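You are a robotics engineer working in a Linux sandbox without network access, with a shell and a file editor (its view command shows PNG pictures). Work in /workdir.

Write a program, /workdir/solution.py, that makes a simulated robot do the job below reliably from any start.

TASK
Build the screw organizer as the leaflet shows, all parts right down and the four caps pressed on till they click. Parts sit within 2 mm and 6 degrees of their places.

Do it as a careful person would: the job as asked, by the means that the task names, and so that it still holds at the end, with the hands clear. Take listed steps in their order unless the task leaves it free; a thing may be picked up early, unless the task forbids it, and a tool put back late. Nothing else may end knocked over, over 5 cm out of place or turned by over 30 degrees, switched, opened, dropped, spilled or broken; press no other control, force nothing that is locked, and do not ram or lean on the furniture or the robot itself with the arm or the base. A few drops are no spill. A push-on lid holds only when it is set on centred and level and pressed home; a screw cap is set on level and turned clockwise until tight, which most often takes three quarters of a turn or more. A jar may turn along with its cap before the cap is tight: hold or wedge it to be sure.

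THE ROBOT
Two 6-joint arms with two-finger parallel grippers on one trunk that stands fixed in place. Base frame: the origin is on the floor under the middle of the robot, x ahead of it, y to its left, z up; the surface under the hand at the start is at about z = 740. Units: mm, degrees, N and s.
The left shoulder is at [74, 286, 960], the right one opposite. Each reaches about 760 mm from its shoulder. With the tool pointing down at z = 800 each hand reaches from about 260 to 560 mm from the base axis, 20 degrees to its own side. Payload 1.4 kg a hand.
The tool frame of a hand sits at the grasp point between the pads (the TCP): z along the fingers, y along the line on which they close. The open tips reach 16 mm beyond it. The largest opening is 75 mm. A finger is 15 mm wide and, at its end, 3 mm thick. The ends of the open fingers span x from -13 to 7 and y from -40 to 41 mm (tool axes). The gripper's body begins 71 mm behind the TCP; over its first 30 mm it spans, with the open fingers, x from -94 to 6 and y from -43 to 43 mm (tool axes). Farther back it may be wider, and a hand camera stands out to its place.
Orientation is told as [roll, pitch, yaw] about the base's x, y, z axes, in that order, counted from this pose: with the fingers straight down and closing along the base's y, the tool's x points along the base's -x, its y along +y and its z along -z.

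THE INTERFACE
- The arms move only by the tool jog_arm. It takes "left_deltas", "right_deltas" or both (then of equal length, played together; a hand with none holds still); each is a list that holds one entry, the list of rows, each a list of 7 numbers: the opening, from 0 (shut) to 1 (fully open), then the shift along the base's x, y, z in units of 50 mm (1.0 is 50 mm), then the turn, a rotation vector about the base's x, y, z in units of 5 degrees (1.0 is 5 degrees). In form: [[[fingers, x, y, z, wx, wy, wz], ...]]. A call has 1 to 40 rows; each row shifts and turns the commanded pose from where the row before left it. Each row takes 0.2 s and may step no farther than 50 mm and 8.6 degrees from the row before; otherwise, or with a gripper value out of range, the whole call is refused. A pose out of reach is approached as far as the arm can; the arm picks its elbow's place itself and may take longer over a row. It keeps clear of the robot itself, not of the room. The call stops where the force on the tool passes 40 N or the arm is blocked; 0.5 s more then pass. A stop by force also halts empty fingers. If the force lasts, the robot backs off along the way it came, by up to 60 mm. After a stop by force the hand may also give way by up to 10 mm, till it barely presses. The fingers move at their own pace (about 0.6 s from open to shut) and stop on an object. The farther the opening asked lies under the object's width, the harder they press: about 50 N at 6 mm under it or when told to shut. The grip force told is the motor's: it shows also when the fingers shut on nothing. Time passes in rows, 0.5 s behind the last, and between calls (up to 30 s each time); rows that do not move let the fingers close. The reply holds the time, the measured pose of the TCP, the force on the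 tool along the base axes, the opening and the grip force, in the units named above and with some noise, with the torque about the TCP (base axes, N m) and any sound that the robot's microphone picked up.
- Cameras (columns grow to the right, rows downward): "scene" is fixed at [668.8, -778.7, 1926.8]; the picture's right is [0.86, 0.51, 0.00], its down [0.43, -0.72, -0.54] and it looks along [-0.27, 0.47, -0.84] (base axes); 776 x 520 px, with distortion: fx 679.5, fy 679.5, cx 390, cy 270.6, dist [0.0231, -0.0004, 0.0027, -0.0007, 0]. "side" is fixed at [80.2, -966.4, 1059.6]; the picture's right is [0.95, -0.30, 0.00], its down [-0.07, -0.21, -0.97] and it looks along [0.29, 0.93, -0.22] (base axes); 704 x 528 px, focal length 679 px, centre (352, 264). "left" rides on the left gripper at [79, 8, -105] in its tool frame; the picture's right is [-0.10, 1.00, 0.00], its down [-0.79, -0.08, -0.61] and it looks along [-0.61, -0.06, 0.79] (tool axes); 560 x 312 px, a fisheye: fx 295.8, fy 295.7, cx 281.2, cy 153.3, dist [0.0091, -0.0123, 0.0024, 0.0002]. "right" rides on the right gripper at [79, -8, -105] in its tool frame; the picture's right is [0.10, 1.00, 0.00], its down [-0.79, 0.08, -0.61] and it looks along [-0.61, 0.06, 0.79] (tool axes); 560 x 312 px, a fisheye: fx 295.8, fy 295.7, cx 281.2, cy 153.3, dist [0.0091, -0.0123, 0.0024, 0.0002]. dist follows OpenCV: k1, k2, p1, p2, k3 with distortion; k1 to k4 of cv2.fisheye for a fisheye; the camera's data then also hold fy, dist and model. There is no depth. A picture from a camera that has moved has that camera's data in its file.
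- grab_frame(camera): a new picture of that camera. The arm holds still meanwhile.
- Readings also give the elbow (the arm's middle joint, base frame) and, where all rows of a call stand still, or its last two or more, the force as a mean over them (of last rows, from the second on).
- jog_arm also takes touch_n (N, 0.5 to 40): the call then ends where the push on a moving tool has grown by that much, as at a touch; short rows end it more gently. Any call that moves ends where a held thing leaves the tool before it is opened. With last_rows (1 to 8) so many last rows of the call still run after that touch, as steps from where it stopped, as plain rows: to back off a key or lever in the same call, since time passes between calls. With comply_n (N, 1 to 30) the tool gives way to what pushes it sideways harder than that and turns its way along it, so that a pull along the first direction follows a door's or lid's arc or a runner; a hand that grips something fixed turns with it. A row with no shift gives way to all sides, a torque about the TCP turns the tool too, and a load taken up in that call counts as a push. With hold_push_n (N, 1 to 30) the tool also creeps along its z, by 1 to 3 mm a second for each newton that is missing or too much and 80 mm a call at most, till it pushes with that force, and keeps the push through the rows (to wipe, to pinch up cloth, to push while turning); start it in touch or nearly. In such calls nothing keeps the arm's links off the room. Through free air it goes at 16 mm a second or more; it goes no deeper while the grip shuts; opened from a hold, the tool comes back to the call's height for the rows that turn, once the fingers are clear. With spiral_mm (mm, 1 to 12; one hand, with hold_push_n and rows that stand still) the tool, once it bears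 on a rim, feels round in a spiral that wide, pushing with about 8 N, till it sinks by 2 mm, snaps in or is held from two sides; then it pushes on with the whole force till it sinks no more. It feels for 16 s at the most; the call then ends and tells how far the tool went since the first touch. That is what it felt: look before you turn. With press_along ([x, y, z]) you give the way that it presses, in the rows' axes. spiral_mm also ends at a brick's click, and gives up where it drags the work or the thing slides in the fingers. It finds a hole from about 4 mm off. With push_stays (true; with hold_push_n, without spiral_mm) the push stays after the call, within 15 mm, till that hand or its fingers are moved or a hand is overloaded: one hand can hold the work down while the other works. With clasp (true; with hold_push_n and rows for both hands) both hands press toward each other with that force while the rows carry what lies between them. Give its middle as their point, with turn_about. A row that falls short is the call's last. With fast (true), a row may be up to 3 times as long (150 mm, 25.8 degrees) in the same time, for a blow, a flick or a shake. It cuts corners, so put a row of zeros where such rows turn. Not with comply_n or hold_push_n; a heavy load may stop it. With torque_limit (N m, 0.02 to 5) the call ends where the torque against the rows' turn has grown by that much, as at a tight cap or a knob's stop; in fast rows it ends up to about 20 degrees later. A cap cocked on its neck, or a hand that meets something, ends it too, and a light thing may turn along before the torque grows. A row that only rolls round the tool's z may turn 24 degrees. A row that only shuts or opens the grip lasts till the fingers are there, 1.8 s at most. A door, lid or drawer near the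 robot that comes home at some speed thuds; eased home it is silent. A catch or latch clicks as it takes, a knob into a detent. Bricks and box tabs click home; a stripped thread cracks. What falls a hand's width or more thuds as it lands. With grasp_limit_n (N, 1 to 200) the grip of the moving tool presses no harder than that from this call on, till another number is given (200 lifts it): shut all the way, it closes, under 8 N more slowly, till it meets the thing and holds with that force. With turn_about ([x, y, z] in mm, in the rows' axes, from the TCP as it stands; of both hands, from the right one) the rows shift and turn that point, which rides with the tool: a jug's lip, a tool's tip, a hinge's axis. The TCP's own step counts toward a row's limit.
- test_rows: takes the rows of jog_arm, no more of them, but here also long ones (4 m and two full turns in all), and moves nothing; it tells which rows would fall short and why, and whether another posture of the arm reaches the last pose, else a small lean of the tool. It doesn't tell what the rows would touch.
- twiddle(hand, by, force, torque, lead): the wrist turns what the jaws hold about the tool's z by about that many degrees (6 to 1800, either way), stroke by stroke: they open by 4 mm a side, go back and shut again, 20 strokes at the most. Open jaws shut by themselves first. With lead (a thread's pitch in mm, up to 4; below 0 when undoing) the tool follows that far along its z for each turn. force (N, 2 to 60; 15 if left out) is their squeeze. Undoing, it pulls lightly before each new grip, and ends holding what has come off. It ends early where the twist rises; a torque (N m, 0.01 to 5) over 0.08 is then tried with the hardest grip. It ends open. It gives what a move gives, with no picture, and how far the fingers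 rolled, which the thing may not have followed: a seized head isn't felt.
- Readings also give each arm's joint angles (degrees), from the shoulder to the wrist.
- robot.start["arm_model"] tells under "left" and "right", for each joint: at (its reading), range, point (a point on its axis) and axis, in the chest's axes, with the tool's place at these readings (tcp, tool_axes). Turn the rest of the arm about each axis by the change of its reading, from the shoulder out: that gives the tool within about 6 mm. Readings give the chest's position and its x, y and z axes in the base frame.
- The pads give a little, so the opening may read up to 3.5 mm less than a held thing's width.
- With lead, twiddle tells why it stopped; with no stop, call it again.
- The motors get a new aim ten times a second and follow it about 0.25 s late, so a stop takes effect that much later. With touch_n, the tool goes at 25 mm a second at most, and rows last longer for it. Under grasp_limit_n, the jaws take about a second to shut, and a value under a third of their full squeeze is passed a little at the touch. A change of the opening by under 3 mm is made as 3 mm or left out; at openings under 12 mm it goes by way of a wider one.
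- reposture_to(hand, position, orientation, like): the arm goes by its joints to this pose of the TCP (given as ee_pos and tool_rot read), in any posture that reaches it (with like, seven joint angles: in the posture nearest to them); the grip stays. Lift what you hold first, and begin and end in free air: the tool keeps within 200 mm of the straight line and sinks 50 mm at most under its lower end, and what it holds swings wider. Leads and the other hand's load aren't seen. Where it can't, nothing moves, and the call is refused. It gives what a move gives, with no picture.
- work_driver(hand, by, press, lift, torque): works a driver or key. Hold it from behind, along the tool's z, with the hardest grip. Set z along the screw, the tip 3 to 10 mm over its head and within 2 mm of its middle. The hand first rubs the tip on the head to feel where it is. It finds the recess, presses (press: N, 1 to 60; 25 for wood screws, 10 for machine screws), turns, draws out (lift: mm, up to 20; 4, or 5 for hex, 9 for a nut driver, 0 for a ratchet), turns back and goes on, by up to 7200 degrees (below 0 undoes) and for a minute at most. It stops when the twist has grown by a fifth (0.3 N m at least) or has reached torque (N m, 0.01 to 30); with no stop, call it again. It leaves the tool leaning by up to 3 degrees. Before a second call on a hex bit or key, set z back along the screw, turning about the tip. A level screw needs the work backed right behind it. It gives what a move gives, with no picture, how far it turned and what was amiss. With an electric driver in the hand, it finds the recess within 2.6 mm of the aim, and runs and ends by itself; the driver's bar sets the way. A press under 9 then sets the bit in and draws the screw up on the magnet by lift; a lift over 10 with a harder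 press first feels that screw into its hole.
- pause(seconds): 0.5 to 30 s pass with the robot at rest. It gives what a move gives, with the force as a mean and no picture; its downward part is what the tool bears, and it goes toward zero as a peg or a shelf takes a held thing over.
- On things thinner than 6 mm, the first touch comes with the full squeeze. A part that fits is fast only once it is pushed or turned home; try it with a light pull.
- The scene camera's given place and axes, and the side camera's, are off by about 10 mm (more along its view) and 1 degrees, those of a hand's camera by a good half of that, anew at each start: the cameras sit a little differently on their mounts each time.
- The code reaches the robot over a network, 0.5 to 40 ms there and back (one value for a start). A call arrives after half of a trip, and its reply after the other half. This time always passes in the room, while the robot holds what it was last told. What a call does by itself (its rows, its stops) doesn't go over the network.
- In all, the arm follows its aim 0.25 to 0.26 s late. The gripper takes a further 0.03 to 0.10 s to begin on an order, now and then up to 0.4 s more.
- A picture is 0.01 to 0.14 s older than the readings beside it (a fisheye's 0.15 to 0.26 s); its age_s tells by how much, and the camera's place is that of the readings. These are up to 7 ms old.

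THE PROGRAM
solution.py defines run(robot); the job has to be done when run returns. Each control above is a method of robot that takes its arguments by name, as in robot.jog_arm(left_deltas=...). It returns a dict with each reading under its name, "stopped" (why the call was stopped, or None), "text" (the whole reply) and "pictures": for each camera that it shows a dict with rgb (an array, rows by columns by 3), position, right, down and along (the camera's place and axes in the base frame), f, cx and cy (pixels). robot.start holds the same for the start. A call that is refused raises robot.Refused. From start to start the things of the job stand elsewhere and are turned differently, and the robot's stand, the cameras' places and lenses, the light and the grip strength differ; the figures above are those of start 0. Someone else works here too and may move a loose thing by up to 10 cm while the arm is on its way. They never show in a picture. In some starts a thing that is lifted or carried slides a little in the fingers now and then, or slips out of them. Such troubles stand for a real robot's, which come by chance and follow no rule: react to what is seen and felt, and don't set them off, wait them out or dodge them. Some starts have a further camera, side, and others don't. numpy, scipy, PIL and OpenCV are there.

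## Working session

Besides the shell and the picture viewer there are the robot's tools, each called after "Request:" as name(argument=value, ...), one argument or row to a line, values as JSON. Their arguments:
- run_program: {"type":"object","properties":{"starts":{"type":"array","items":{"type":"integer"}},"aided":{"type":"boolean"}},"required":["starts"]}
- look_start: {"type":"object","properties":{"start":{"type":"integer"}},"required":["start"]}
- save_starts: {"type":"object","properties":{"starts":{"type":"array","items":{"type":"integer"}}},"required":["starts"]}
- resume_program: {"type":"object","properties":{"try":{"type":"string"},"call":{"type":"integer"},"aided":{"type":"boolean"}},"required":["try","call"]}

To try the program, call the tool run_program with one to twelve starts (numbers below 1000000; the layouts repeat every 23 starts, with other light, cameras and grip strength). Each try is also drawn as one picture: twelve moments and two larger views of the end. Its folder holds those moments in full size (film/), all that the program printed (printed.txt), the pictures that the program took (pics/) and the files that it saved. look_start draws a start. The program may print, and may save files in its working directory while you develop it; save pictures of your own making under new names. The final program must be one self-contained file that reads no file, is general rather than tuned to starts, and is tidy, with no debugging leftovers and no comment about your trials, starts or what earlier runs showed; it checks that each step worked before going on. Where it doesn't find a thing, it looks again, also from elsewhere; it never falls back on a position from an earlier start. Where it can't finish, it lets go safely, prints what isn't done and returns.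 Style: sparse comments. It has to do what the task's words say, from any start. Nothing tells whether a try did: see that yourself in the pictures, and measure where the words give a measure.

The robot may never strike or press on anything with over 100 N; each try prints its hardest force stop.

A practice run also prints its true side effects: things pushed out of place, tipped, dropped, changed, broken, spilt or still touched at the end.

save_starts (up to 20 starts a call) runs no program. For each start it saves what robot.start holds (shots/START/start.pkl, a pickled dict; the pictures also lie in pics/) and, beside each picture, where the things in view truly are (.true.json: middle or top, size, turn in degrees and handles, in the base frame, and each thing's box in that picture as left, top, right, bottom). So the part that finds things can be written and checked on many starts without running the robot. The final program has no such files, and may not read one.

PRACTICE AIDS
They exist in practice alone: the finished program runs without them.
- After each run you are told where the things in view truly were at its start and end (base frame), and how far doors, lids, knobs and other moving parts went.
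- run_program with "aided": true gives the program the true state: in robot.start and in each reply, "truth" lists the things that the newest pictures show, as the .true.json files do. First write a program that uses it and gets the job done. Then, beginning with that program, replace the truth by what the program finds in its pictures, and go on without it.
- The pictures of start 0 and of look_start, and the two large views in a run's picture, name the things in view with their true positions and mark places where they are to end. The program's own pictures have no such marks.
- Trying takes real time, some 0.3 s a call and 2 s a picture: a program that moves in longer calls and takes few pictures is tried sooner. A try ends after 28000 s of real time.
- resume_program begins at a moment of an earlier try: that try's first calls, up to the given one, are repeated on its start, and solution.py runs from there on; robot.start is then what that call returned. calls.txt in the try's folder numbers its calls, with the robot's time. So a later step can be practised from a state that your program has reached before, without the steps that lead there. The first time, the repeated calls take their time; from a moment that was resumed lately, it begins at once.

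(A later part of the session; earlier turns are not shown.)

```bash
cd /workdir; cat src/a_geom.py src/b_models.py
```

```text
"""Builds the screw organizer in the leaflet's order: posts, long dividers, cross dividers, walls, caps.

Positions are in the kit's frame: its origin lies on the table under the middle of the base, with z up.
"""
import functools
import itertools

import cv2
import numpy as np
from scipy.spatial import ConvexHull, cKDTree
from scipy.spatial.transform import Rotation

cv2.setNumThreads(1)

DEG = np.pi / 180
X, Y, Z = np.eye(3)
SIGNS = (-1, 1)
RANDOM = np.random.default_rng(0)


# ---------------------------------------------------------------- poses

def norm(v, **kw):
    return np.sqrt(np.square(v).sum(-1, **kw))


def unit(v):
    return v / (norm(v, keepdims=True) + 1e-12)


def pose(p=(0, 0, 0), w=(0, 0, 0)):
    """4x4 pose(s) from position(s) and rotation vector(s)."""
    p, w = np.broadcast_arrays(np.asarray(p, float), np.asarray(w, float))
    T = np.zeros(p.shape[:-1] + (4, 4))
    T[..., :3, :3] = Rotation.from_rotvec(np.array(w).reshape(-1, 3)).as_matrix().reshape(p.shape + (3,))
    T[..., :3, 3] = p
    T[..., 3, 3] = 1
    return T


def shift(axis, mm):
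    return pose(np.multiply.outer(mm, axis))


def turn(axis, degrees):
    return pose(w=np.multiply.outer(np.asarray(degrees) * DEG, axis))


def frame(y, z, p):
    """Pose(s) at p with the given z axis and the y axis nearest to y."""
    y, z, p = np.broadcast_arrays(y, unit(np.asarray(z, float)), p)
    x = unit(np.cross(y, z))
    T = pose(p)
    T[..., :3, :3] = np.stack([x, np.cross(z, x), z], -1)
    return T


def inv(T):
    out = np.zeros_like(T)
    out[..., :3, :3] = np.swapaxes(T[..., :3, :3], -1, -2)
    out[..., :3, 3] = -np.einsum('...ij,...j->...i', out[..., :3, :3], T[..., :3, 3])
    out[..., 3, 3] = 1
    return out


def move(T, points):
    return points @ np.swapaxes(T[..., :3, :3], -1, -2) + (T[:3, 3] if T.ndim == 2 else T[..., None, :3, 3])


def gap(A, B):
    """Shift and rotation vector that take pose B to pose A, in the outer axes."""
    R = A[..., :3, :3] @ np.swapaxes(B[..., :3, :3], -1, -2)
    w = Rotation.from_matrix(R.reshape(-1, 3, 3)).as_rotvec().reshape(R.shape[:-1])
    return np.concatenate([A[..., :3, 3] - B[..., :3, 3], w], -1)


def nudge(T, d):
    """The inverse of gap: T shifted by d[:3] and turned about its own origin by d[3:]."""
    d = np.asarray(d, float)
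    out = pose(w=d[..., 3:]) @ T
    out[..., :3, 3] = T[..., :3, 3] + d[..., :3]
    return out


def apart(A, B):
    d = gap(A, B)
    return norm(d[..., :3]), norm(d[..., 3:]) / DEG


def spread(mm, degrees, T=np.eye(4)):
    """Covariance of a pose change, from its standard deviations in the axes of T."""
    R = np.kron(np.eye(2), T[:3, :3])
    return R * np.r_[np.broadcast_to(mm, 3), np.broadcast_to(degrees, 3) * DEG] ** 2 @ R.T


def grid(*axes):
    return np.stack(np.meshgrid(*axes, indexing='ij'), -1).reshape(-1, len(axes)).astype(float)


def products(A, B):
    return (A[:, None] @ B[None]).reshape(-1, 4, 4)


# ---------------------------------------------------------------- solids

TABLE, MAT, PINE, CHERRY, WALNUT, BLACK, UNKNOWN = range(7)
TABLE_TOP = np.array([[-200, -430], [175, 440]])


class Piece:
    """A convex piece of a solid; a cut one is taken out of the others."""

    def __init__(self, corners, material, cut=False, round_side=False):
        self.corners = np.array(corners, float)
        self.material, self.cut, self.round_side = material, cut, round_side
        hull = ConvexHull(self.corners)
        _, first, face = np.unique(np.round(hull.equations, 4) + 0.0, axis=0, return_index=True, return_inverse=True)
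        face = face.ravel()
        self.normals, self.offsets = hull.equations[first, :3], -hull.equations[first, 3]
        self.triangles, self.facing = self.corners[hull.simplices], hull.equations[:, :3]
        self.lines = sorted({tuple(sorted(np.delete(hull.simplices[i], k))) for i in range(len(face)) for k in range(3)
                             if face[hull.neighbors[i, k]] != face[i]})

    def holds(self, points, margin=0):
        return (points @ self.normals.T < self.offsets + margin).all(-1)

    def span(self, origin, rays):
        """Where the rays enter and leave the piece, and through which faces."""
        rate = self.normals.astype(np.float32) @ rays.T
        rate[rate == 0] = 1e-12
        t = (self.offsets - self.normals @ origin).astype(np.float32)[:, None] / rate
        near, far = np.where(rate < 0, t, -np.inf), np.where(rate > 0, t, np.inf)
        return near.max(0), far.min(0), near, far


def box(xs, ys, zs, material, cut=False):
    return Piece(list(itertools.product(xs, ys, zs)), material, cut)


def rod(x, y, radii, zs, material, cut=False):
    n = 32 if np.max(radii) > 8 else 16
    rings = zip(np.broadcast_to(radii, len(zs)) / (1 - (np.pi / n) ** 2 / 3), zs)
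    return Piece([(x + r * np.cos(a), y + r * np.sin(a), z) for r, z in rings for a in np.arange(n) * 2 * np.pi / n],
                 material, cut, True)


def span(half, centre=0):
    return centre - half, centre + half


class Solid:
    def __init__(self, *pieces):
        self.adds = [p for p in pieces if not p.cut]
        self.cuts = [p for p in pieces if p.cut]
        self.corners = np.vstack([p.corners for p in self.adds])
        self.low, self.high = self.corners.min(0), self.corners.max(0)
        self.centre, self.radius = (self.low + self.high) / 2, norm(self.high - self.low) / 2

    def holds(self, points, margin=0):
        inside = np.any([p.holds(points, margin) for p in self.adds], 0)
        for p in self.cuts:
            inside &= ~p.holds(points, -margin)
        return inside

    @functools.lru_cache(None)
    def skin(self, step):
        """Points about a step apart all over the solid, corners first."""
        points = [self.corners]
        for a, b, c in np.vstack([p.triangles for p in self.adds]):
            n = int(max(norm(b - a), norm(c - a), norm(c - b)) / step * 1.5) + 2
            u = grid(*[np.linspace(0, 1, n)] * 2)
            points.append(a + u[u.sum(1) < 1.001] @ np.array([b - a, c - a]))
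        points = np.vstack(points)
        return points[np.unique(np.round(points / step), axis=0, return_index=True)[1]]

    @functools.lru_cache(None)
    def patches(self, count):
        """Points that share out the surface evenly, with their area vectors."""
        a, b, c = np.vstack([p.triangles for p in self.adds]).transpose(1, 0, 2)
        area = norm(np.cross(b - a, c - a)) / 2
        k = np.arange(count) + 0.5
        i = np.searchsorted(np.cumsum(area), k / count * area.sum())
        u, v = np.sqrt(k * 0.7548777 % 1)[:, None], (k * 0.5698403 % 1)[:, None]
        points, facing = a[i] + u * (b[i] - a[i] + v * (c[i] - b[i])), np.vstack([p.facing for p in self.adds])[i]
        outside = ~self.holds(points + 0.2 * facing)
        return points[outside], facing[outside] * area.sum() / count

    def edges(self):
        """A point for each millimetre of true edge: position, direction, rank for thinning, and if on a round side."""
        points, ways, soft = [], [], []
        for piece in self.adds + self.cuts:
            for a, b in piece.corners[np.array(piece.lines)]:
                n = max(1, int(round(norm(b - a))))
                points.append(a + np.outer((np.arange(n) + 0.5) / n, b - a))
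                ways.append(np.tile(unit(b - a), (n, 1)))
                soft.append(np.full(n, piece.round_side and abs(unit(b - a)[2]) > 0.1))
        points, ways, soft = np.vstack(points), np.vstack(ways), np.concatenate(soft)
        u = unit(np.cross(ways, np.where(abs(ways[:, 2:]) > 0.9, X, Z)))
        v = np.cross(ways, u)
        count = sum(self.holds(points + 0.2 * (np.cos(a) * u + np.sin(a) * v)).astype(int)
                    for a in (np.arange(8) + 0.5) * np.pi / 4)
        keep = (count % 4 != 0) | soft | (self.adds[0].material == BLACK)
        rank = np.arange(len(points)) * 0.6180339887 % 1
        return points[keep], ways[keep], rank[keep], soft[keep]

    def cast(self, origin, rays):
        """Depth of the first hit of each ray, its material, its normal and whether it lies in a recess."""
        n = len(rays)
        depth, material = np.full(n, np.inf, np.float32), np.zeros(n, int)
        normal, recess = np.zeros((n, 3), np.float32), np.zeros(n, bool)
        cuts = None
        for piece in self.adds:
            t, end, near, _ = piece.span(origin, rays)
            i = np.flatnonzero((t < end) & (t > 0) & (t < depth))
            if not len(i):
                continue
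            t, end, face, deep = t[i], end[i], piece.normals[near[:, i].argmax(0)], np.zeros(len(i), bool)
            if cuts is None:
                cuts = [p.span(origin, rays) for p in self.cuts]
            for p, (t0, t1, _, far) in zip(self.cuts, cuts):
                k = np.flatnonzero((t0[i] <= t + 0.01) & (t < t1[i]))
                t[k], face[k], deep[k] = t1[i[k]], -p.normals[far[:, i[k]].argmin(0)], True
            ok = (t < end - 0.01) & (t < depth[i])
            i = i[ok]
            depth[i], material[i], normal[i], recess[i] = t[ok], piece.material, face[ok], deep[ok]
        return depth, material, normal, recess


class Body:
    def __init__(self, solid, T=np.eye(4)):
        self.solid, self.T = solid, T


class Hits:
    """What a bundle of rays from one point meets first among some bodies and the table."""

    def __init__(self, bodies, origin, rays):
        n = len(rays)
        self.depth = np.where(rays[:, 2] < -1e-3, -origin[2] / np.minimum(rays[:, 2], -1e-3), 1e5)
        spot = origin[:2] + rays[:, :2] * self.depth[:, None]
        self.material = np.where(((spot > TABLE_TOP[0]) & (spot < TABLE_TOP[1])).all(1), TABLE, UNKNOWN)
        self.normal = np.tile(Z, (n, 1))
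        self.recess, self.body = np.zeros(n, bool), np.full(n, -1)
        for k, body in enumerate(bodies):
            to = move(body.T, body.solid.centre) - origin
            excess = to @ to - body.solid.radius ** 2
            i = np.flatnonzero(rays @ to > np.sqrt(excess)) if excess > 0 else np.arange(n)
            if not len(i):
                continue
            R = body.T[:3, :3]
            depth, material, normal, recess = body.solid.cast((origin - body.T[:3, 3]) @ R, np.float32(rays[i] @ R))
            ok = depth < self.depth[i]
            i = i[ok]
            self.depth[i], self.material[i], self.recess[i], self.body[i] = depth[ok], material[ok], recess[ok], k
            self.normal[i] = normal[ok] @ R.T


# ---------------------------------------------------------------- the gripper, in its tool frame

def finger(sign, *sections):
    """A finger with its pad at y = 0, from cross-sections (z, x from, x to, y from, y to)."""
    rings = [[(x, sign * y, z) for x in (x0, x1) for y in (y0, y1)] for z, x0, x1, y0, y1 in sections]
    return Solid(*[Piece(a + b, BLACK) for a, b in zip(rings, rings[1:])])


FULL_OPEN = 75
FINGER_SEEN = {s: finger(s, (12.7, -5.7, 7.15, -0.4, 1.85), (-14.85, -31.2, 7.95, 0.85, 6.4),
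                         (-55.1, -61.7, 8.45, 2.4, 22.65), (-62, -61.7, 8.45, 2.4, 22.65)) for s in SIGNS}
FINGER = {s: finger(s, (16, -6, 6, 0, 3), (-15, -33, 8, 0, 6.5), (-40, -60, 8, 2, 17), (-53, -94, 8, 2, 22),
                    (-64, -94, 8, 2, 23)) for s in SIGNS}
PALM = Solid(box((-96, 8), span(50), (-86, -64), BLACK), box((-97, -14), span(31), (-104, -86), BLACK),
             box((-75, -14), span(31), (-195, -104), BLACK), box((-14, 70), span(15), (-131, -113), BLACK),
             Piece([(x, y, z) for x, z in ((89, -97), (69, -113), (85, -134), (105, -118)) for y in span(22)], BLACK))
LINKS = (Solid(box(span(38), span(38), (-20, 290), UNKNOWN)), Solid(box(span(36), span(34), (-20, 270), UNKNOWN)),
         Solid(box((-95, -28), span(33), span(33), BLACK), box((-85, 34), span(36), (-105, -30), BLACK)))


def gripper(T, opening, fingers=FINGER):
    return [Body(fingers[s], T @ shift(Y, s * opening / 2)) for s in SIGNS] + [Body(PALM, T)]


def finger_points(opening):
    """Points on both fingers, for one opening or several."""
    return np.concatenate([FINGER[s].skin(6) + np.multiply.outer(s * opening / 2, Y)[..., None, :] for s in SIGNS], -2)


# ---------------------------------------------------------------- the kit

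MAT_Z, BASE_Z, GROOVE_Z = 9, 27, 23
STOCK = (-87, -29, 29, 87)
CORNERS = ((-70, -100), (70, -100), (70, 100), (-70, 100))
GROOVE_X, NOTCH_Y, RACK_Y, HOLDER_Y = 22.5, 33.2, 310, 168


def fixed_kit():
    def block(xs, ys, top, *cuts):
        return Body(Solid(box(xs, ys, (MAT_Z, top), PINE), *cuts))

    bodies = [Body(Solid(box(span(114.8), span(415), (0, MAT_Z), MAT))),
              block(span(87.8), span(117.8), BASE_Z,
                    *[box(span(7.45, x), span(7.45, y), (BASE_Z - 13, BASE_Z), PINE, True) for x, y in CORNERS],
                    *[box(span(3.8, s * GROOVE_X), span(96.5), (GROOVE_Z, BASE_Z), PINE, True) for s in SIGNS]),
              block(span(103.7), span(17.8, HOLDER_Y), 22,
                    *[box(span(8.1, x), span(8.1, HOLDER_Y), (MAT_Z, 22), PINE, True) for x in STOCK]),
              block(span(103.7), span(15, -HOLDER_Y), 19,
                    *[rod(x, -HOLDER_Y, 4.5, (MAT_Z, 19), PINE, True) for x in STOCK])]
    for s in SIGNS:
        bodies += [block(span(5, s * 95), span(49.2), 16.2), block(span(39.3), span(5, s * 125), 16.2)]
        for y in (RACK_Y + s * 45, -RACK_Y + s * 54):
            bodies.append(block(span(99.8), span(6.8, y), 22.8,
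                                *[box(span(4.2, x), span(6.8, y), (MAT_Z, 22.8), PINE, True) for x in STOCK]))
    return bodies


KIT = fixed_kit()


class Kind:
    """A kind of part. twins are the turns that leave it looking the same; entry is how deep it goes in."""

    def __init__(self, name, solid, twins, sites, entry, keys, pinches, stock=()):
        self.name, self.solid, self.twins, self.entry, self.pinches = name, solid, twins, entry, pinches
        self.material = solid.adds[0].material
        self.sites = [pose(p) @ turn(Z, yaw) for p, yaw in sites]
        self.keys = np.array(keys, float)
        self.stock = [pose([x, y, MAT_Z - solid.low[2]]) @ turn(Z, 90) for x, y in stock]

    def grasps(self):
        """Tool poses in the part's frame, the part's width between the pads, and a cost for a weak hold."""
        pad = np.insert(grid(np.arange(-29, 7, 2), np.arange(-13, 16, 2)), 1, 0, 1)
        pad = pad[FINGER[1].holds(pad + 0.5 * Y)]
        found = []
        for axis, width, anchors, backs in self.pinches:
            ways = move(turn(axis, np.arange(0, 360, 7.5)), np.roll(axis, 1)[None])[:, 0]
            G = np.array([(way, anchor - back * way) for anchor in anchors for way in ways for back in backs])
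            G = frame(axis, G[:, 0], G[:, 1])
            area = np.min([self.solid.holds(move(G, pad + s * (width / 2 - 0.5) * Y)).sum(1) for s in SIGNS], 0) * 4
            ok = (area >= 30) & (move(inv(G), self.solid.corners)[..., 2].min(1) > -52)
            cost = 25 / area[ok] + (norm(G[ok, :2, 3]) / 70) ** 2 + 2 * (width > 60)
            found.append((G[ok], np.full(ok.sum(), float(width)), cost))
        return [np.concatenate(column) for column in zip(*found)]


def panel(name, material, length, height, notches, sites, entry, stock):
    a, h = length / 2, height / 2
    solid = Solid(box(span(a), span(3), span(h), material),
                  *[box(span(3.85, x), span(3), zs, material, True) for x, zs in notches])
    along = np.linspace(10 - a, a - 10, int(length / 12))
    rim = np.vstack([grid(along, [0], (8 - h, h - 8)), grid((8 - a, a - 8), [0], (-8, 8))])
    twins = turn(Z, (0, 180)) if notches else products(turn(Z, (0, 180)), turn(X, (0, 180)))
    return Kind(name, solid, twins, sites, entry, grid(span(a), [0], [-h]),
                [(Y, 6, rim, (0, 6))] + [(s * Z, height, grid(along[1::2], [0], [0]), (13.7, 16)) for s in SIGNS], stock)


POST = Kind('corner post',
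            Solid(box(span(12), span(12), (-23, 35), WALNUT), box(span(7), span(7), (-35, -23), WALNUT),
                  box((6, 12), span(3.5), (-23, 35), WALNUT, True), box(span(3.5), (6, 12), (-23, 35), WALNUT, True),
                  rod(0, 0, 4, (23, 35), WALNUT, True)),
            turn(Z, [0]), [((x, y, BASE_Z + 23), 90 * k) for k, (x, y) in enumerate(CORNERS)], 12,
            grid(span(7), span(7), [-35]),
            [(axis, 24, grid([0], [0], (29, 20, 8, -4, -15)), (0, 7)) for axis in (X, Y, -X, -Y)]
            + [(s * Z, 70, [np.zeros(3)], (6, 10)) for s in SIGNS])
LONG_DIVIDER = panel('long divider', CHERRY, 191, 56, [(s * NOTCH_Y, (1.5, 28)) for s in SIGNS],
                     [((s * GROOVE_X, 0, GROOVE_Z + 28), 90) for s in SIGNS], 4, [(x, -RACK_Y) for x in STOCK[2:]])
CROSS_DIVIDER = panel('cross divider', CHERRY, 131, 52, [(s * GROOVE_X, (-26, 1)) for s in SIGNS],
                      [((0, s * NOTCH_Y, BASE_Z + 26), 0) for s in SIGNS], 52, [(x, -RACK_Y) for x in STOCK[:2]])
LONG_WALL = panel('long wall', PINE, 187, 57, [], [((s * 70, 0, BASE_Z + 28.5), 90) for s in SIGNS], 58,
                  [(x, RACK_Y) for x in STOCK[2:]])
SHORT_WALL = panel('short wall', PINE, 127, 57, [], [((0, s * 100, BASE_Z + 28.5), 0) for s in SIGNS], 58,
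                   [(x, RACK_Y) for x in STOCK[:2]])
CAP = Kind('cap', Solid(rod(0, 0, (15, 15, 11.5), (-6, 5, 8), WALNUT), rod(0, 0, 3.3, (-14, -6), WALNUT)),
           turn(Z, np.arange(0, 360, 15)), [((x, y, BASE_Z + 58 + 6), 0) for x, y in CORNERS], 8,
           grid(span(2), span(2), [-14]), [(s * Y, 30, [np.zeros(3)], (5, 8, 11, 14)) for s in SIGNS])
ORDER = (POST, LONG_DIVIDER, CROSS_DIVIDER, LONG_WALL, SHORT_WALL, CAP)


class Part(Body):
    """One loose part. T is None while it is not known where it is; site is its place once it is set in."""

    def __init__(self, kind, T=None):
        super().__init__(kind.solid, T)
        self.kind, self.site, self.held, self.fails = kind, None, False, 0
        self.views, self.certain = [], T is not None

    def settle(self, fit, views):
        """Takes the pose found in some pictures."""
        self.T, self.views = fit.T, seeing(views, self.kind, fit.T)
        self.certain = fit.quality > 0.55 and fit.lead > 22 and len(self.views) > 1
```

```bash
cd /workdir; cat src/c_vision.py src/e_scene.py
```

```text
# ---------------------------------------------------------------- pictures

ALBEDO = np.array([[180, 176, 170], [84, 96, 86], [200, 176, 128], [165, 95, 58], [128, 86, 66], [25, 25, 26],
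                   [130, 125, 120]], float)
# Log red over green, log green over blue and log green of each material, against those of lit pine.
LIT = np.array([[-.07, -.18, .05], [-.16, -.13, -.55], [0, 0, .1], [.29, .16, -.3], [.2, .01, -.6], [-.11, -.24, -1.1]])
SHADED = np.array([[-.04, -.12, -.8], [-.15, -.1, -1.4], [.08, .2, -1], [.42, .42, -1.4], [.3, .18, -1.7], [-.08, -.2, -3]])
TINT_SD = np.array([0.04, 0.06, 0.2])
GAMMA = 1.6


def sample(image, pixels):
    pixels = np.asarray(pixels, np.float32)
    flat = pixels.reshape(-1, 2)
    flat = np.vstack([flat, np.zeros((256 - len(flat) % 256, 2), np.float32)]).reshape(-1, 256, 2)
    out = cv2.remap(image, flat, None, cv2.INTER_LINEAR, borderMode=cv2.BORDER_REPLICATE)
    return out.reshape((-1,) + image.shape[2:])[:pixels.size // 2].reshape(pixels.shape[:-1] + image.shape[2:])


class View:
    """A picture with its lens. T is the camera's pose; robot holds the arms' bodies in the camera's frame."""

    def __init__(self, picture):
        rgb = np.float32(picture['rgb'][..., :3])
        self.size = np.array(rgb.shape[1::-1])
        self.f = np.array([picture['f'], picture.get('fy', picture['f'])], float)
        self.c = np.array([picture['cx'], picture['cy']], float)
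        self.fisheye = picture.get('model') == 'fisheye'
        self.k = np.r_[np.asarray(picture.get('dist', []), float), np.zeros(5)][:5]
        self.T = self.told = frame(picture['down'], picture['along'], picture['position'])
        self.robot, self.placed = [], True
        grey = rgb[::4, ::4].mean(2)
        self.smooth = cv2.GaussianBlur(rgb, (0, 0), 0.6) * np.float32(120 / np.percentile(grey, 68))
        self.cast = np.array([0.13, 0.25, 5.0])

    def _bend(self, xy):
        r2 = (xy ** 2).sum(-1, keepdims=True)
        k = self.k
        if self.fisheye:
            return xy * (1 + r2 * (k[0] + r2 * (k[1] + r2 * (k[2] + r2 * k[3]))))
        r2 = np.minimum(r2, 2.0)
        return xy * (1 + r2 * (k[0] + r2 * (k[1] + r2 * k[4])) + 2 * (xy @ k[[3, 2]])[..., None]) + r2 * k[[3, 2]]

    def project(self, points, T=None):
        p = move(inv(self.T if T is None else T), points)
        if self.fisheye:
            r = norm(p[..., :2], keepdims=True) + 1e-9
            xy = p[..., :2] / r * np.minimum(np.arctan2(r, p[..., 2:]), 1.5)
        else:
            xy = p[..., :2] / np.maximum(p[..., 2:], 1e-3)
        return self._bend(xy) * self.f + self.c

    def rays(self, pixels):
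        goal = (pixels - self.c) / self.f
        xy = goal.copy()
        for _ in range(4):
            xy += goal - self._bend(xy)
        if self.fisheye:
            r = norm(xy, keepdims=True) + 1e-9
            d = np.concatenate([xy / r * np.sin(r), np.cos(r)], -1)
        else:
            d = unit(np.concatenate([xy, np.ones_like(xy[..., :1])], -1))
        return d @ self.T[:3, :3].T

    def shows(self, pixels, margin=2):
        return ((pixels >= margin) & (pixels <= self.size - 1 - margin)).all(-1)

    @property
    def eye(self):
        return self.T[:3, 3]

    @property
    def blockers(self):
        return [Body(b.solid, self.T @ b.T) for b in self.robot]

    @blockers.setter
    def blockers(self, bodies):
        self.robot = [Body(b.solid, inv(self.T) @ b.T) for b in bodies]

    def doubt(self, cov):
        """How many pixels the picture may be off for a covariance of the camera's pose."""
        points = self.eye + 300 * self.rays(self.size * grid((0.2, 0.8), (0.2, 0.6)))
        moved = self.project(points, nudge(self.T, np.linalg.cholesky(cov).T)) - self.project(points)
        return np.sqrt((moved ** 2).sum(0).mean())

    def hits(self, bodies, pixels):
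        return Hits(list(bodies) + self.blockers, self.eye, self.rays(pixels))

    def tint(self, pixels):
        r, g, b = np.moveaxis(np.log(sample(self.smooth, pixels) + 4), -1, 0)
        return np.stack([r - g, g - b, g], -1) - self.cast

    def tune(self, bodies):
        """Takes the colour cast and exposure from the upward faces of what is known to be in view."""
        pixels = grid(*[np.arange(4, n, 10) for n in self.size])
        hits = self.hits(bodies, pixels)
        ok = (hits.material <= PINE) & (hits.normal[:, 2] > 0.9) & ~hits.recess
        if ok.sum() > 15:
            self.cast = self.cast + np.median(self.tint(pixels[ok]) - LIT[hits.material[ok]], 0) + [0, 0, 0.1]

    def odds(self, pixels):
        """How well the colour at each pixel fits each material."""
        tint = np.float32(self.tint(pixels) / TINT_SD)
        fits = np.full(tint.shape[:-1] + (UNKNOWN + 1,), 0.005, np.float32)
        for m, (lit, way) in enumerate(zip(np.float32(LIT / TINT_SD), np.float32((SHADED - LIT) / TINT_SD))):
            off = tint - lit
            off -= np.clip(off @ way / (way @ way), 0, 1)[..., None] * way
            fits[..., m] = (1 + (off * off).sum(-1) / 6) ** -4
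        return fits / fits.sum(-1, keepdims=True)


# ---------------------------------------------------------------- fitting models to picture edges

class Outline:
    """The visible edges of some bodies in one view, each point with the picture's edges found across it."""

    def __init__(self, view, bodies, others, pivot, reach, spacing):
        points, ways, ranks, owner, soft = [], [], [], [], []
        for k, body in enumerate(bodies):
            p, w, r, s = body.solid.edges
            near = max(norm(move(body.T, body.solid.centre) - view.eye) - body.solid.radius, 60)
            i = r < view.f[0] / near / spacing * 1.3
            points.append(move(body.T, p[i]))
            ways.append(w[i] @ body.T[:3, :3].T)
            ranks.append(r[i])
            soft.append(s[i])
            owner.append(np.full(i.sum(), k))
        P, ways, owner, soft = np.vstack(points), np.vstack(ways), np.concatenate(owner), np.concatenate(soft)
        u = view.project(P)
        along = view.project(P + ways * 0.1) - u
        keep = view.shows(u, 4) & (np.concatenate(ranks) < norm(along) * 10 / spacing)
        P, u, along, owner, soft = P[keep], u[keep], unit(along[keep]), owner[keep], soft[keep]
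        n = along[:, ::-1] * [1, -1]
        hits = view.hits(list(bodies) + list(others), np.vstack([u - 0.4 * n, u + 0.4 * n]))
        up = hits.normal[:, 2]
        light = (0.68 + np.where(up > 0, 0.32, 0.25) * up) * np.where(hits.recess, 0.62, 1)
        colour, material, depth, body, normal = (a.reshape((2, len(P)) + a.shape[1:]) for a in (
            ALBEDO[hits.material] * light[:, None], hits.material, hits.depth, hits.body, hits.normal))
        distance = norm(P - view.eye)
        slack = 0.5 + 5 * distance / view.f[0]
        own = (abs(depth - distance) < slack) & (body == owner)
        black = bodies[0].solid.adds[0].material == BLACK
        keep = own.any(0) & (depth > distance - slack).all(0) & ((material == BLACK).sum(0) == black)
        keep &= ~(own.all(0) & (soft | ((normal[0] * normal[1]).sum(1) > 0.9) & (colour[0] == colour[1]).all(1)))
        self.points, self.pixels, self.normals = P[keep], u[keep], n[keep]
        self.material, self.contrast = material[:, keep], (colour[1] - colour[0])[keep]
        self.sure = black | (norm(self.contrast) > 25) & (self.material != UNKNOWN).all(0)
        slope = np.stack([((view.project(self.points + 0.1 * a) - self.pixels) * self.normals).sum(1) * 10
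                          for a in (X, Y, Z)], 1)
        self.J = np.hstack([slope, np.cross(self.points - pivot, slope)])
        self._search(view, reach)

    def _search(self, view, reach):
        s = np.arange(-reach - 2, reach + 2.01, 0.5)
        u, n = self.pixels[:, None], self.normals[:, None]
        line = u + s[:, None] * n
        profile = sum(sample(view.smooth, line + k * n[..., ::-1] * [1, -1]) for k in (-1.2, 0, 1.2)) / 3
        if reach <= 5:
            level = profile.mean(1, keepdims=True) + 1
            profile = level * (profile / level) ** GAMMA / GAMMA
        step = profile[:, 3:] - profile[:, :-3]
        s = (s[3:] + s[:-3]) / 2
        r = np.where(self.sure[:, None], np.einsum('nsc,nc->ns', step, np.float32(unit(self.contrast))), norm(step))
        peak = (r[:, 1:-1] > r[:, :-2]) & (r[:, 1:-1] >= r[:, 2:]) & view.shows(line[:, 2:-3], 2)
        strength = np.where(peak, r[:, 1:-1], 0)
        best = np.argsort(-strength, 1)[:, :2 + int(reach) // 5]
        rows = np.arange(len(r))[:, None]
        a, b, c = r[rows, best], r[rows, best + 1], r[rows, best + 2]
        self.offset = s[best + 1] + np.clip(0.25 * (a - c) / np.minimum(a - 2 * b + c, -1e-6), -0.5, 0.5)
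        strength = strength[rows, best]
        self.weight = np.clip((strength - 4) / (5 + 0.15 * norm(self.contrast)[:, None]), 0, 1)
        self.weight *= np.where(self.sure, 1, 0.5)[:, None] * np.sqrt(np.maximum(strength, 0) / np.maximum(strength[:, :1], 1))
        for material, k in zip(self.material, (-2.2, 2.2)):
            odds = view.odds(u + (self.offset[..., None] + k) * n)[rows[:, 0], :, material]
            self.weight *= np.where(material[:, None] == UNKNOWN, 1, np.minimum(0.3 + 3 * odds, 1))

    def match(self, d, sigma):
        """For a model shift d: each point's nearest picture edge and how far it is trusted."""
        w = self.weight * np.exp(-0.5 * ((self.offset - (self.J @ d)[:, None]) / sigma) ** 2)
        total = w.sum(1)
        return (w * self.offset).sum(1) / (total + 1e-9), total / (total + 0.12)

    def support(self, ds, sigma):
        moved = np.float32(self.J @ ds.T)
        best = np.zeros_like(moved)
        for o, w in zip(np.float32(self.offset.T), np.float32(self.weight.T)):
            np.maximum(best, w[:, None] * np.maximum(1 - ((moved - o[:, None]) / (2 * sigma)) ** 2, 0), out=best)
        return best.sum(0)


def settle(outlines, prior, cov, sigmas, d):
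    """Robust least squares for one pose change; returns it with the information from the edges."""
    pull = np.linalg.inv(cov)
    for sigma in sigmas:
        H, g = np.zeros((6, 6)), np.zeros(6)
        for o in outlines:
            target, w = o.match(d, sigma)
            w = w / (sigma ** 2 * max(1, len(w) / 200))
            H += o.J.T @ (o.J * w[:, None])
            g += o.J.T @ (w * target)
        d = np.linalg.solve(H + pull, g + pull @ prior)
    return d, H


class Fit:
    """A pose refined from the prior (T, cov). outline(T, reach) gives the edges; each stage is a reach in pixels."""

    def __init__(self, prior, cov, outline, stages, tries=0, start=None):
        T = prior if start is None else start
        if tries:
            T = nudge(T, self._rough(outline(T, stages[0]), cov, stages[0], tries))
            stages = stages[1:]
        for reach in stages:
            outlines = outline(T, reach)
            fine = max(reach / 10, 0.6)
            d, self.information = settle(outlines, gap(prior, T), cov,
                                         [*np.geomspace(max(reach / 2.5, 0.8), fine, 6), fine, fine], np.zeros(6))
            T = nudge(T, d)
        self.T = T
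        self.cov = np.linalg.inv(self.information + np.linalg.inv(cov))
        found = np.concatenate([o.match(d, 0.8)[1] for o in outlines])
        sure = np.concatenate([o.sure for o in outlines])
        self.count, self.quality = sure.sum(), found[sure].sum() / (sure.sum() + 5)
        self.score = (found - np.where(sure, 0.45, 0.2)).sum()

    @staticmethod
    def _rough(outlines, cov, reach, tries):
        sigma = max(reach / 11, 1)
        ds = RANDOM.normal(size=(tries, 6)) @ np.linalg.cholesky(cov).T
        ds = ds[np.argsort(-sum(o.support(ds, sigma) for o in outlines))[:2 + tries // 200]]
        ds = np.array([settle(outlines, np.zeros(6), cov, sigma * np.geomspace(1.5, 0.5, 7), d)[0] for d in ds])
        return ds[np.argmax(sum(o.support(ds, sigma / 2) for o in outlines))]


def fit_camera(view, prior, cov, bodies, others, stages, tries=0, start=None):
    def outline(T, reach):
        view.T = T
        o = Outline(view, bodies, others, view.eye, reach, 3 + reach / 5)
        o.J = -o.J
        return [o]

    fit = Fit(prior, cov, outline, stages, tries, start)
    view.T = fit.T
    return fit


def fit_bodies(build, T, cov, views, others, stages, tries=0):
    """Fits the pose T of whatever build(T) gives."""
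    def outline(T, reach):
        return [Outline(view, build(T), others, T[:3, 3], reach, 2 + reach / 8) for view in views]

    return Fit(T, cov, outline, stages, tries)


def fit_part(solid, *args):
    return fit_bodies(lambda T: [Body(solid, T)], *args)


def stages_for(pixels):
    """Search reaches and the number of trial poses for a doubt of so many pixels."""
    reach = float(np.clip(3 * pixels + 2.5, 3, 45))
    return [reach] + [r for r in (12, 5, 2.5) if r < reach * 0.7 or r < 3], int(reach * 40) if reach > 7 else 0


# ---------------------------------------------------------------- what is where

def match_kit(view, bodies, yaws, reach):
    """Slides a drawing of the kit over the picture as laid onto the table. Gives the score and the kit's offset."""
    step, weights, start = 5, np.array([3, 2, 0.6]), view.T
    sizes = np.array([135, 435])
    best = -1, np.eye(4)
    for yaw in yaws:
        view.T = turn(Z, -yaw) @ start
        xs, ys = (np.arange(-n, n + 1, step) for n in sizes)
        material = Hits(bodies, view.eye, unit(grid(xs, ys, [20]) - view.eye)).material
        drawing = np.float32(LIT[np.where(material == UNKNOWN, TABLE, material)] * weights).reshape(len(xs), -1, 3)
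        xs, ys = (np.arange(-n, n + 1, step) for n in sizes + reach)
        pixels = view.project(grid(xs, ys, [20]))
        seen = view.shows(pixels) & (Hits(view.blockers, view.eye, unit(grid(xs, ys, [20]) - view.eye)).body < 0)
        laid = np.clip(view.tint(pixels), -1.2, 1.2) * weights
        laid, seen = np.float32(laid * seen[:, None]).reshape(len(xs), -1, 3), np.float32(seen).reshape(len(xs), -1)

        def total(a, b):
            return cv2.matchTemplate(a, np.ascontiguousarray(b), cv2.TM_CCORR)

        ones = np.ones(drawing.shape[:2], np.float32)
        n = total(seen, ones) + 1
        a = np.stack([total(np.ascontiguousarray(laid[..., c]), ones) for c in range(3)], -1)
        b = np.stack([total(seen, drawing[..., c]) for c in range(3)], -1)
        score = (total(laid, drawing) - (a * b).sum(-1) / n) / np.sqrt(
            (total((laid ** 2).sum(-1), ones) - (a * a).sum(-1) / n + 50)
            * (total(seen, (drawing ** 2).sum(-1)) - (b * b).sum(-1) / n + 50))
        i, j = np.unravel_index(score.argmax(), score.shape)
        if score[i, j] > best[0]:
            best = score[i, j], turn(Z, yaw) @ pose([i * step - reach, j * step - reach, 0])
    view.T = start
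    return best


class Trouble(Exception):
    """A step did not work."""


class Scene:
    """The arms, the parts and the cameras, all placed in the kit's frame."""

    def __init__(self, robot):
        self.robot = robot
        self.arms = [Arm(robot, hand) for hand in ('left', 'right')]
        self.arms[0].other, self.arms[1].other = self.arms[::-1]
        self.parts = [Part(kind, T) for kind in ORDER for T in kind.stock or [None] * len(kind.sites)]
        self.mounts = {}

    @property
    def kit(self):
        return self.arms[0].model.kit

    def bodies(self, *but):
        return KIT + [p for p in self.parts if p.T is not None and p not in but]

    def _landmarks(self):
        """What a camera is placed by, and what may hide it."""
        loose = [p for p in self.parts if p.T is not None and (p.fails or not p.kind.stock or p.held) and p.site is None]
        return self.bodies(*loose), loose

    def _grab(self, name):
        view = View(self.robot.grab_frame(camera=name)['pictures'][name])
        view.name = name
        return view

    def _put(self, view, T):
        view.T = T
        view.blockers = self.arms[0].bodies() + self.arms[1].bodies()

    def find_kit(self):
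        """Finds the kit in the fixed cameras' pictures, and those cameras by the kit."""
        marks, _ = self._landmarks()
        for name in ('scene', 'side'):
            if name not in self.robot.start['pictures'] or name in self.mounts:
                continue
            view = self._grab(name)
            self._put(view, inv(self.kit) @ view.told)
            score, offset = match_kit(view, marks, range(-30, 31, 5), 80 if self.mounts else 350)
            view.T = inv(offset) @ view.T
            view.tune(marks)
            lever = np.eye(6)
            lever[:3, 3:] = np.cross(np.eye(3), view.eye).T
            cov = lever @ spread(6, (1, 1, 2.5)) @ lever.T + spread((10, 10, 15), 0.05)
            if fit_camera(view, view.T, cov, marks, [], (14, 6, 3, 2), 600).quality > 0.42 and score > 0.4:
                if not self.mounts:
                    self.arms[0].model.kit = self.arms[1].model.kit = self.kit @ offset
                self.mounts[name] = view.T
        return bool(self.mounts)

    def shoot(self, *cameras):
        """New pictures from hands or named fixed cameras, each with its camera placed."""
        views = [self._grab(getattr(camera, 'hand', camera)) for camera in cameras]
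        for camera, view in zip(cameras, views):
            if isinstance(camera, Arm):
                self._place(camera, view)
            else:
                self._put(view, self.mounts[camera])
                view.tune(self.bodies())
        return views

    def _place(self, arm, view):
        model, (marks, loose) = arm.model, self._landmarks()
        view.T = arm.tool @ model.mount()
        if arm.part is None:
            self._fit_fingers(arm, view)
        T, cov, J = model.predict(lambda x: model.links(arm.q, x)[3] @ model.mount(x))
        self._put(view, T)
        view.tune(marks + loose)
        doubt = view.doubt(cov)
        starts = [(T, doubt)]
        if doubt > 10:
            starts += [(inv(match_kit(view, marks, range(-6, 7, 3), 60)[1]) @ T, 8), (T, doubt / 2)]
        view.fit = max((fit_camera(view, T, cov, marks, loose, *stages_for(pixels), start) for start, pixels in starts),
                       key=lambda fit: fit.score)
        view.T, view.placed = view.fit.T, view.fit.quality > 0.42 and view.fit.count > 25 * min(doubt, 10)
        if view.placed:
            model.update(T, cov, J, view.fit)
            arm.take(arm.read)
            view.tune(marks + loose)
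        else:
            view.T = T

    def _fit_fingers(self, arm, view):
        """Refines the camera's place on the hand by the fingers' outline."""
        T, cov, J = arm.model.predict(lambda x: view.T @ inv(arm.model.mount(x)))
        doubt = np.sqrt(np.trace(cov[:3, :3])) * 1.5
        if doubt > 0.6 and abs(arm.opening - arm.asked) < 2:
            cov = cov + spread(0.5, 0.3)
            fit = fit_bodies(lambda T: gripper(T, min(arm.asked, 74.4), FINGER_SEEN)[:2], T, cov, [view], self.bodies(),
                             *stages_for(doubt + 1))
            if fit.quality > 0.5:
                arm.model.update(T, cov, J, fit)
```

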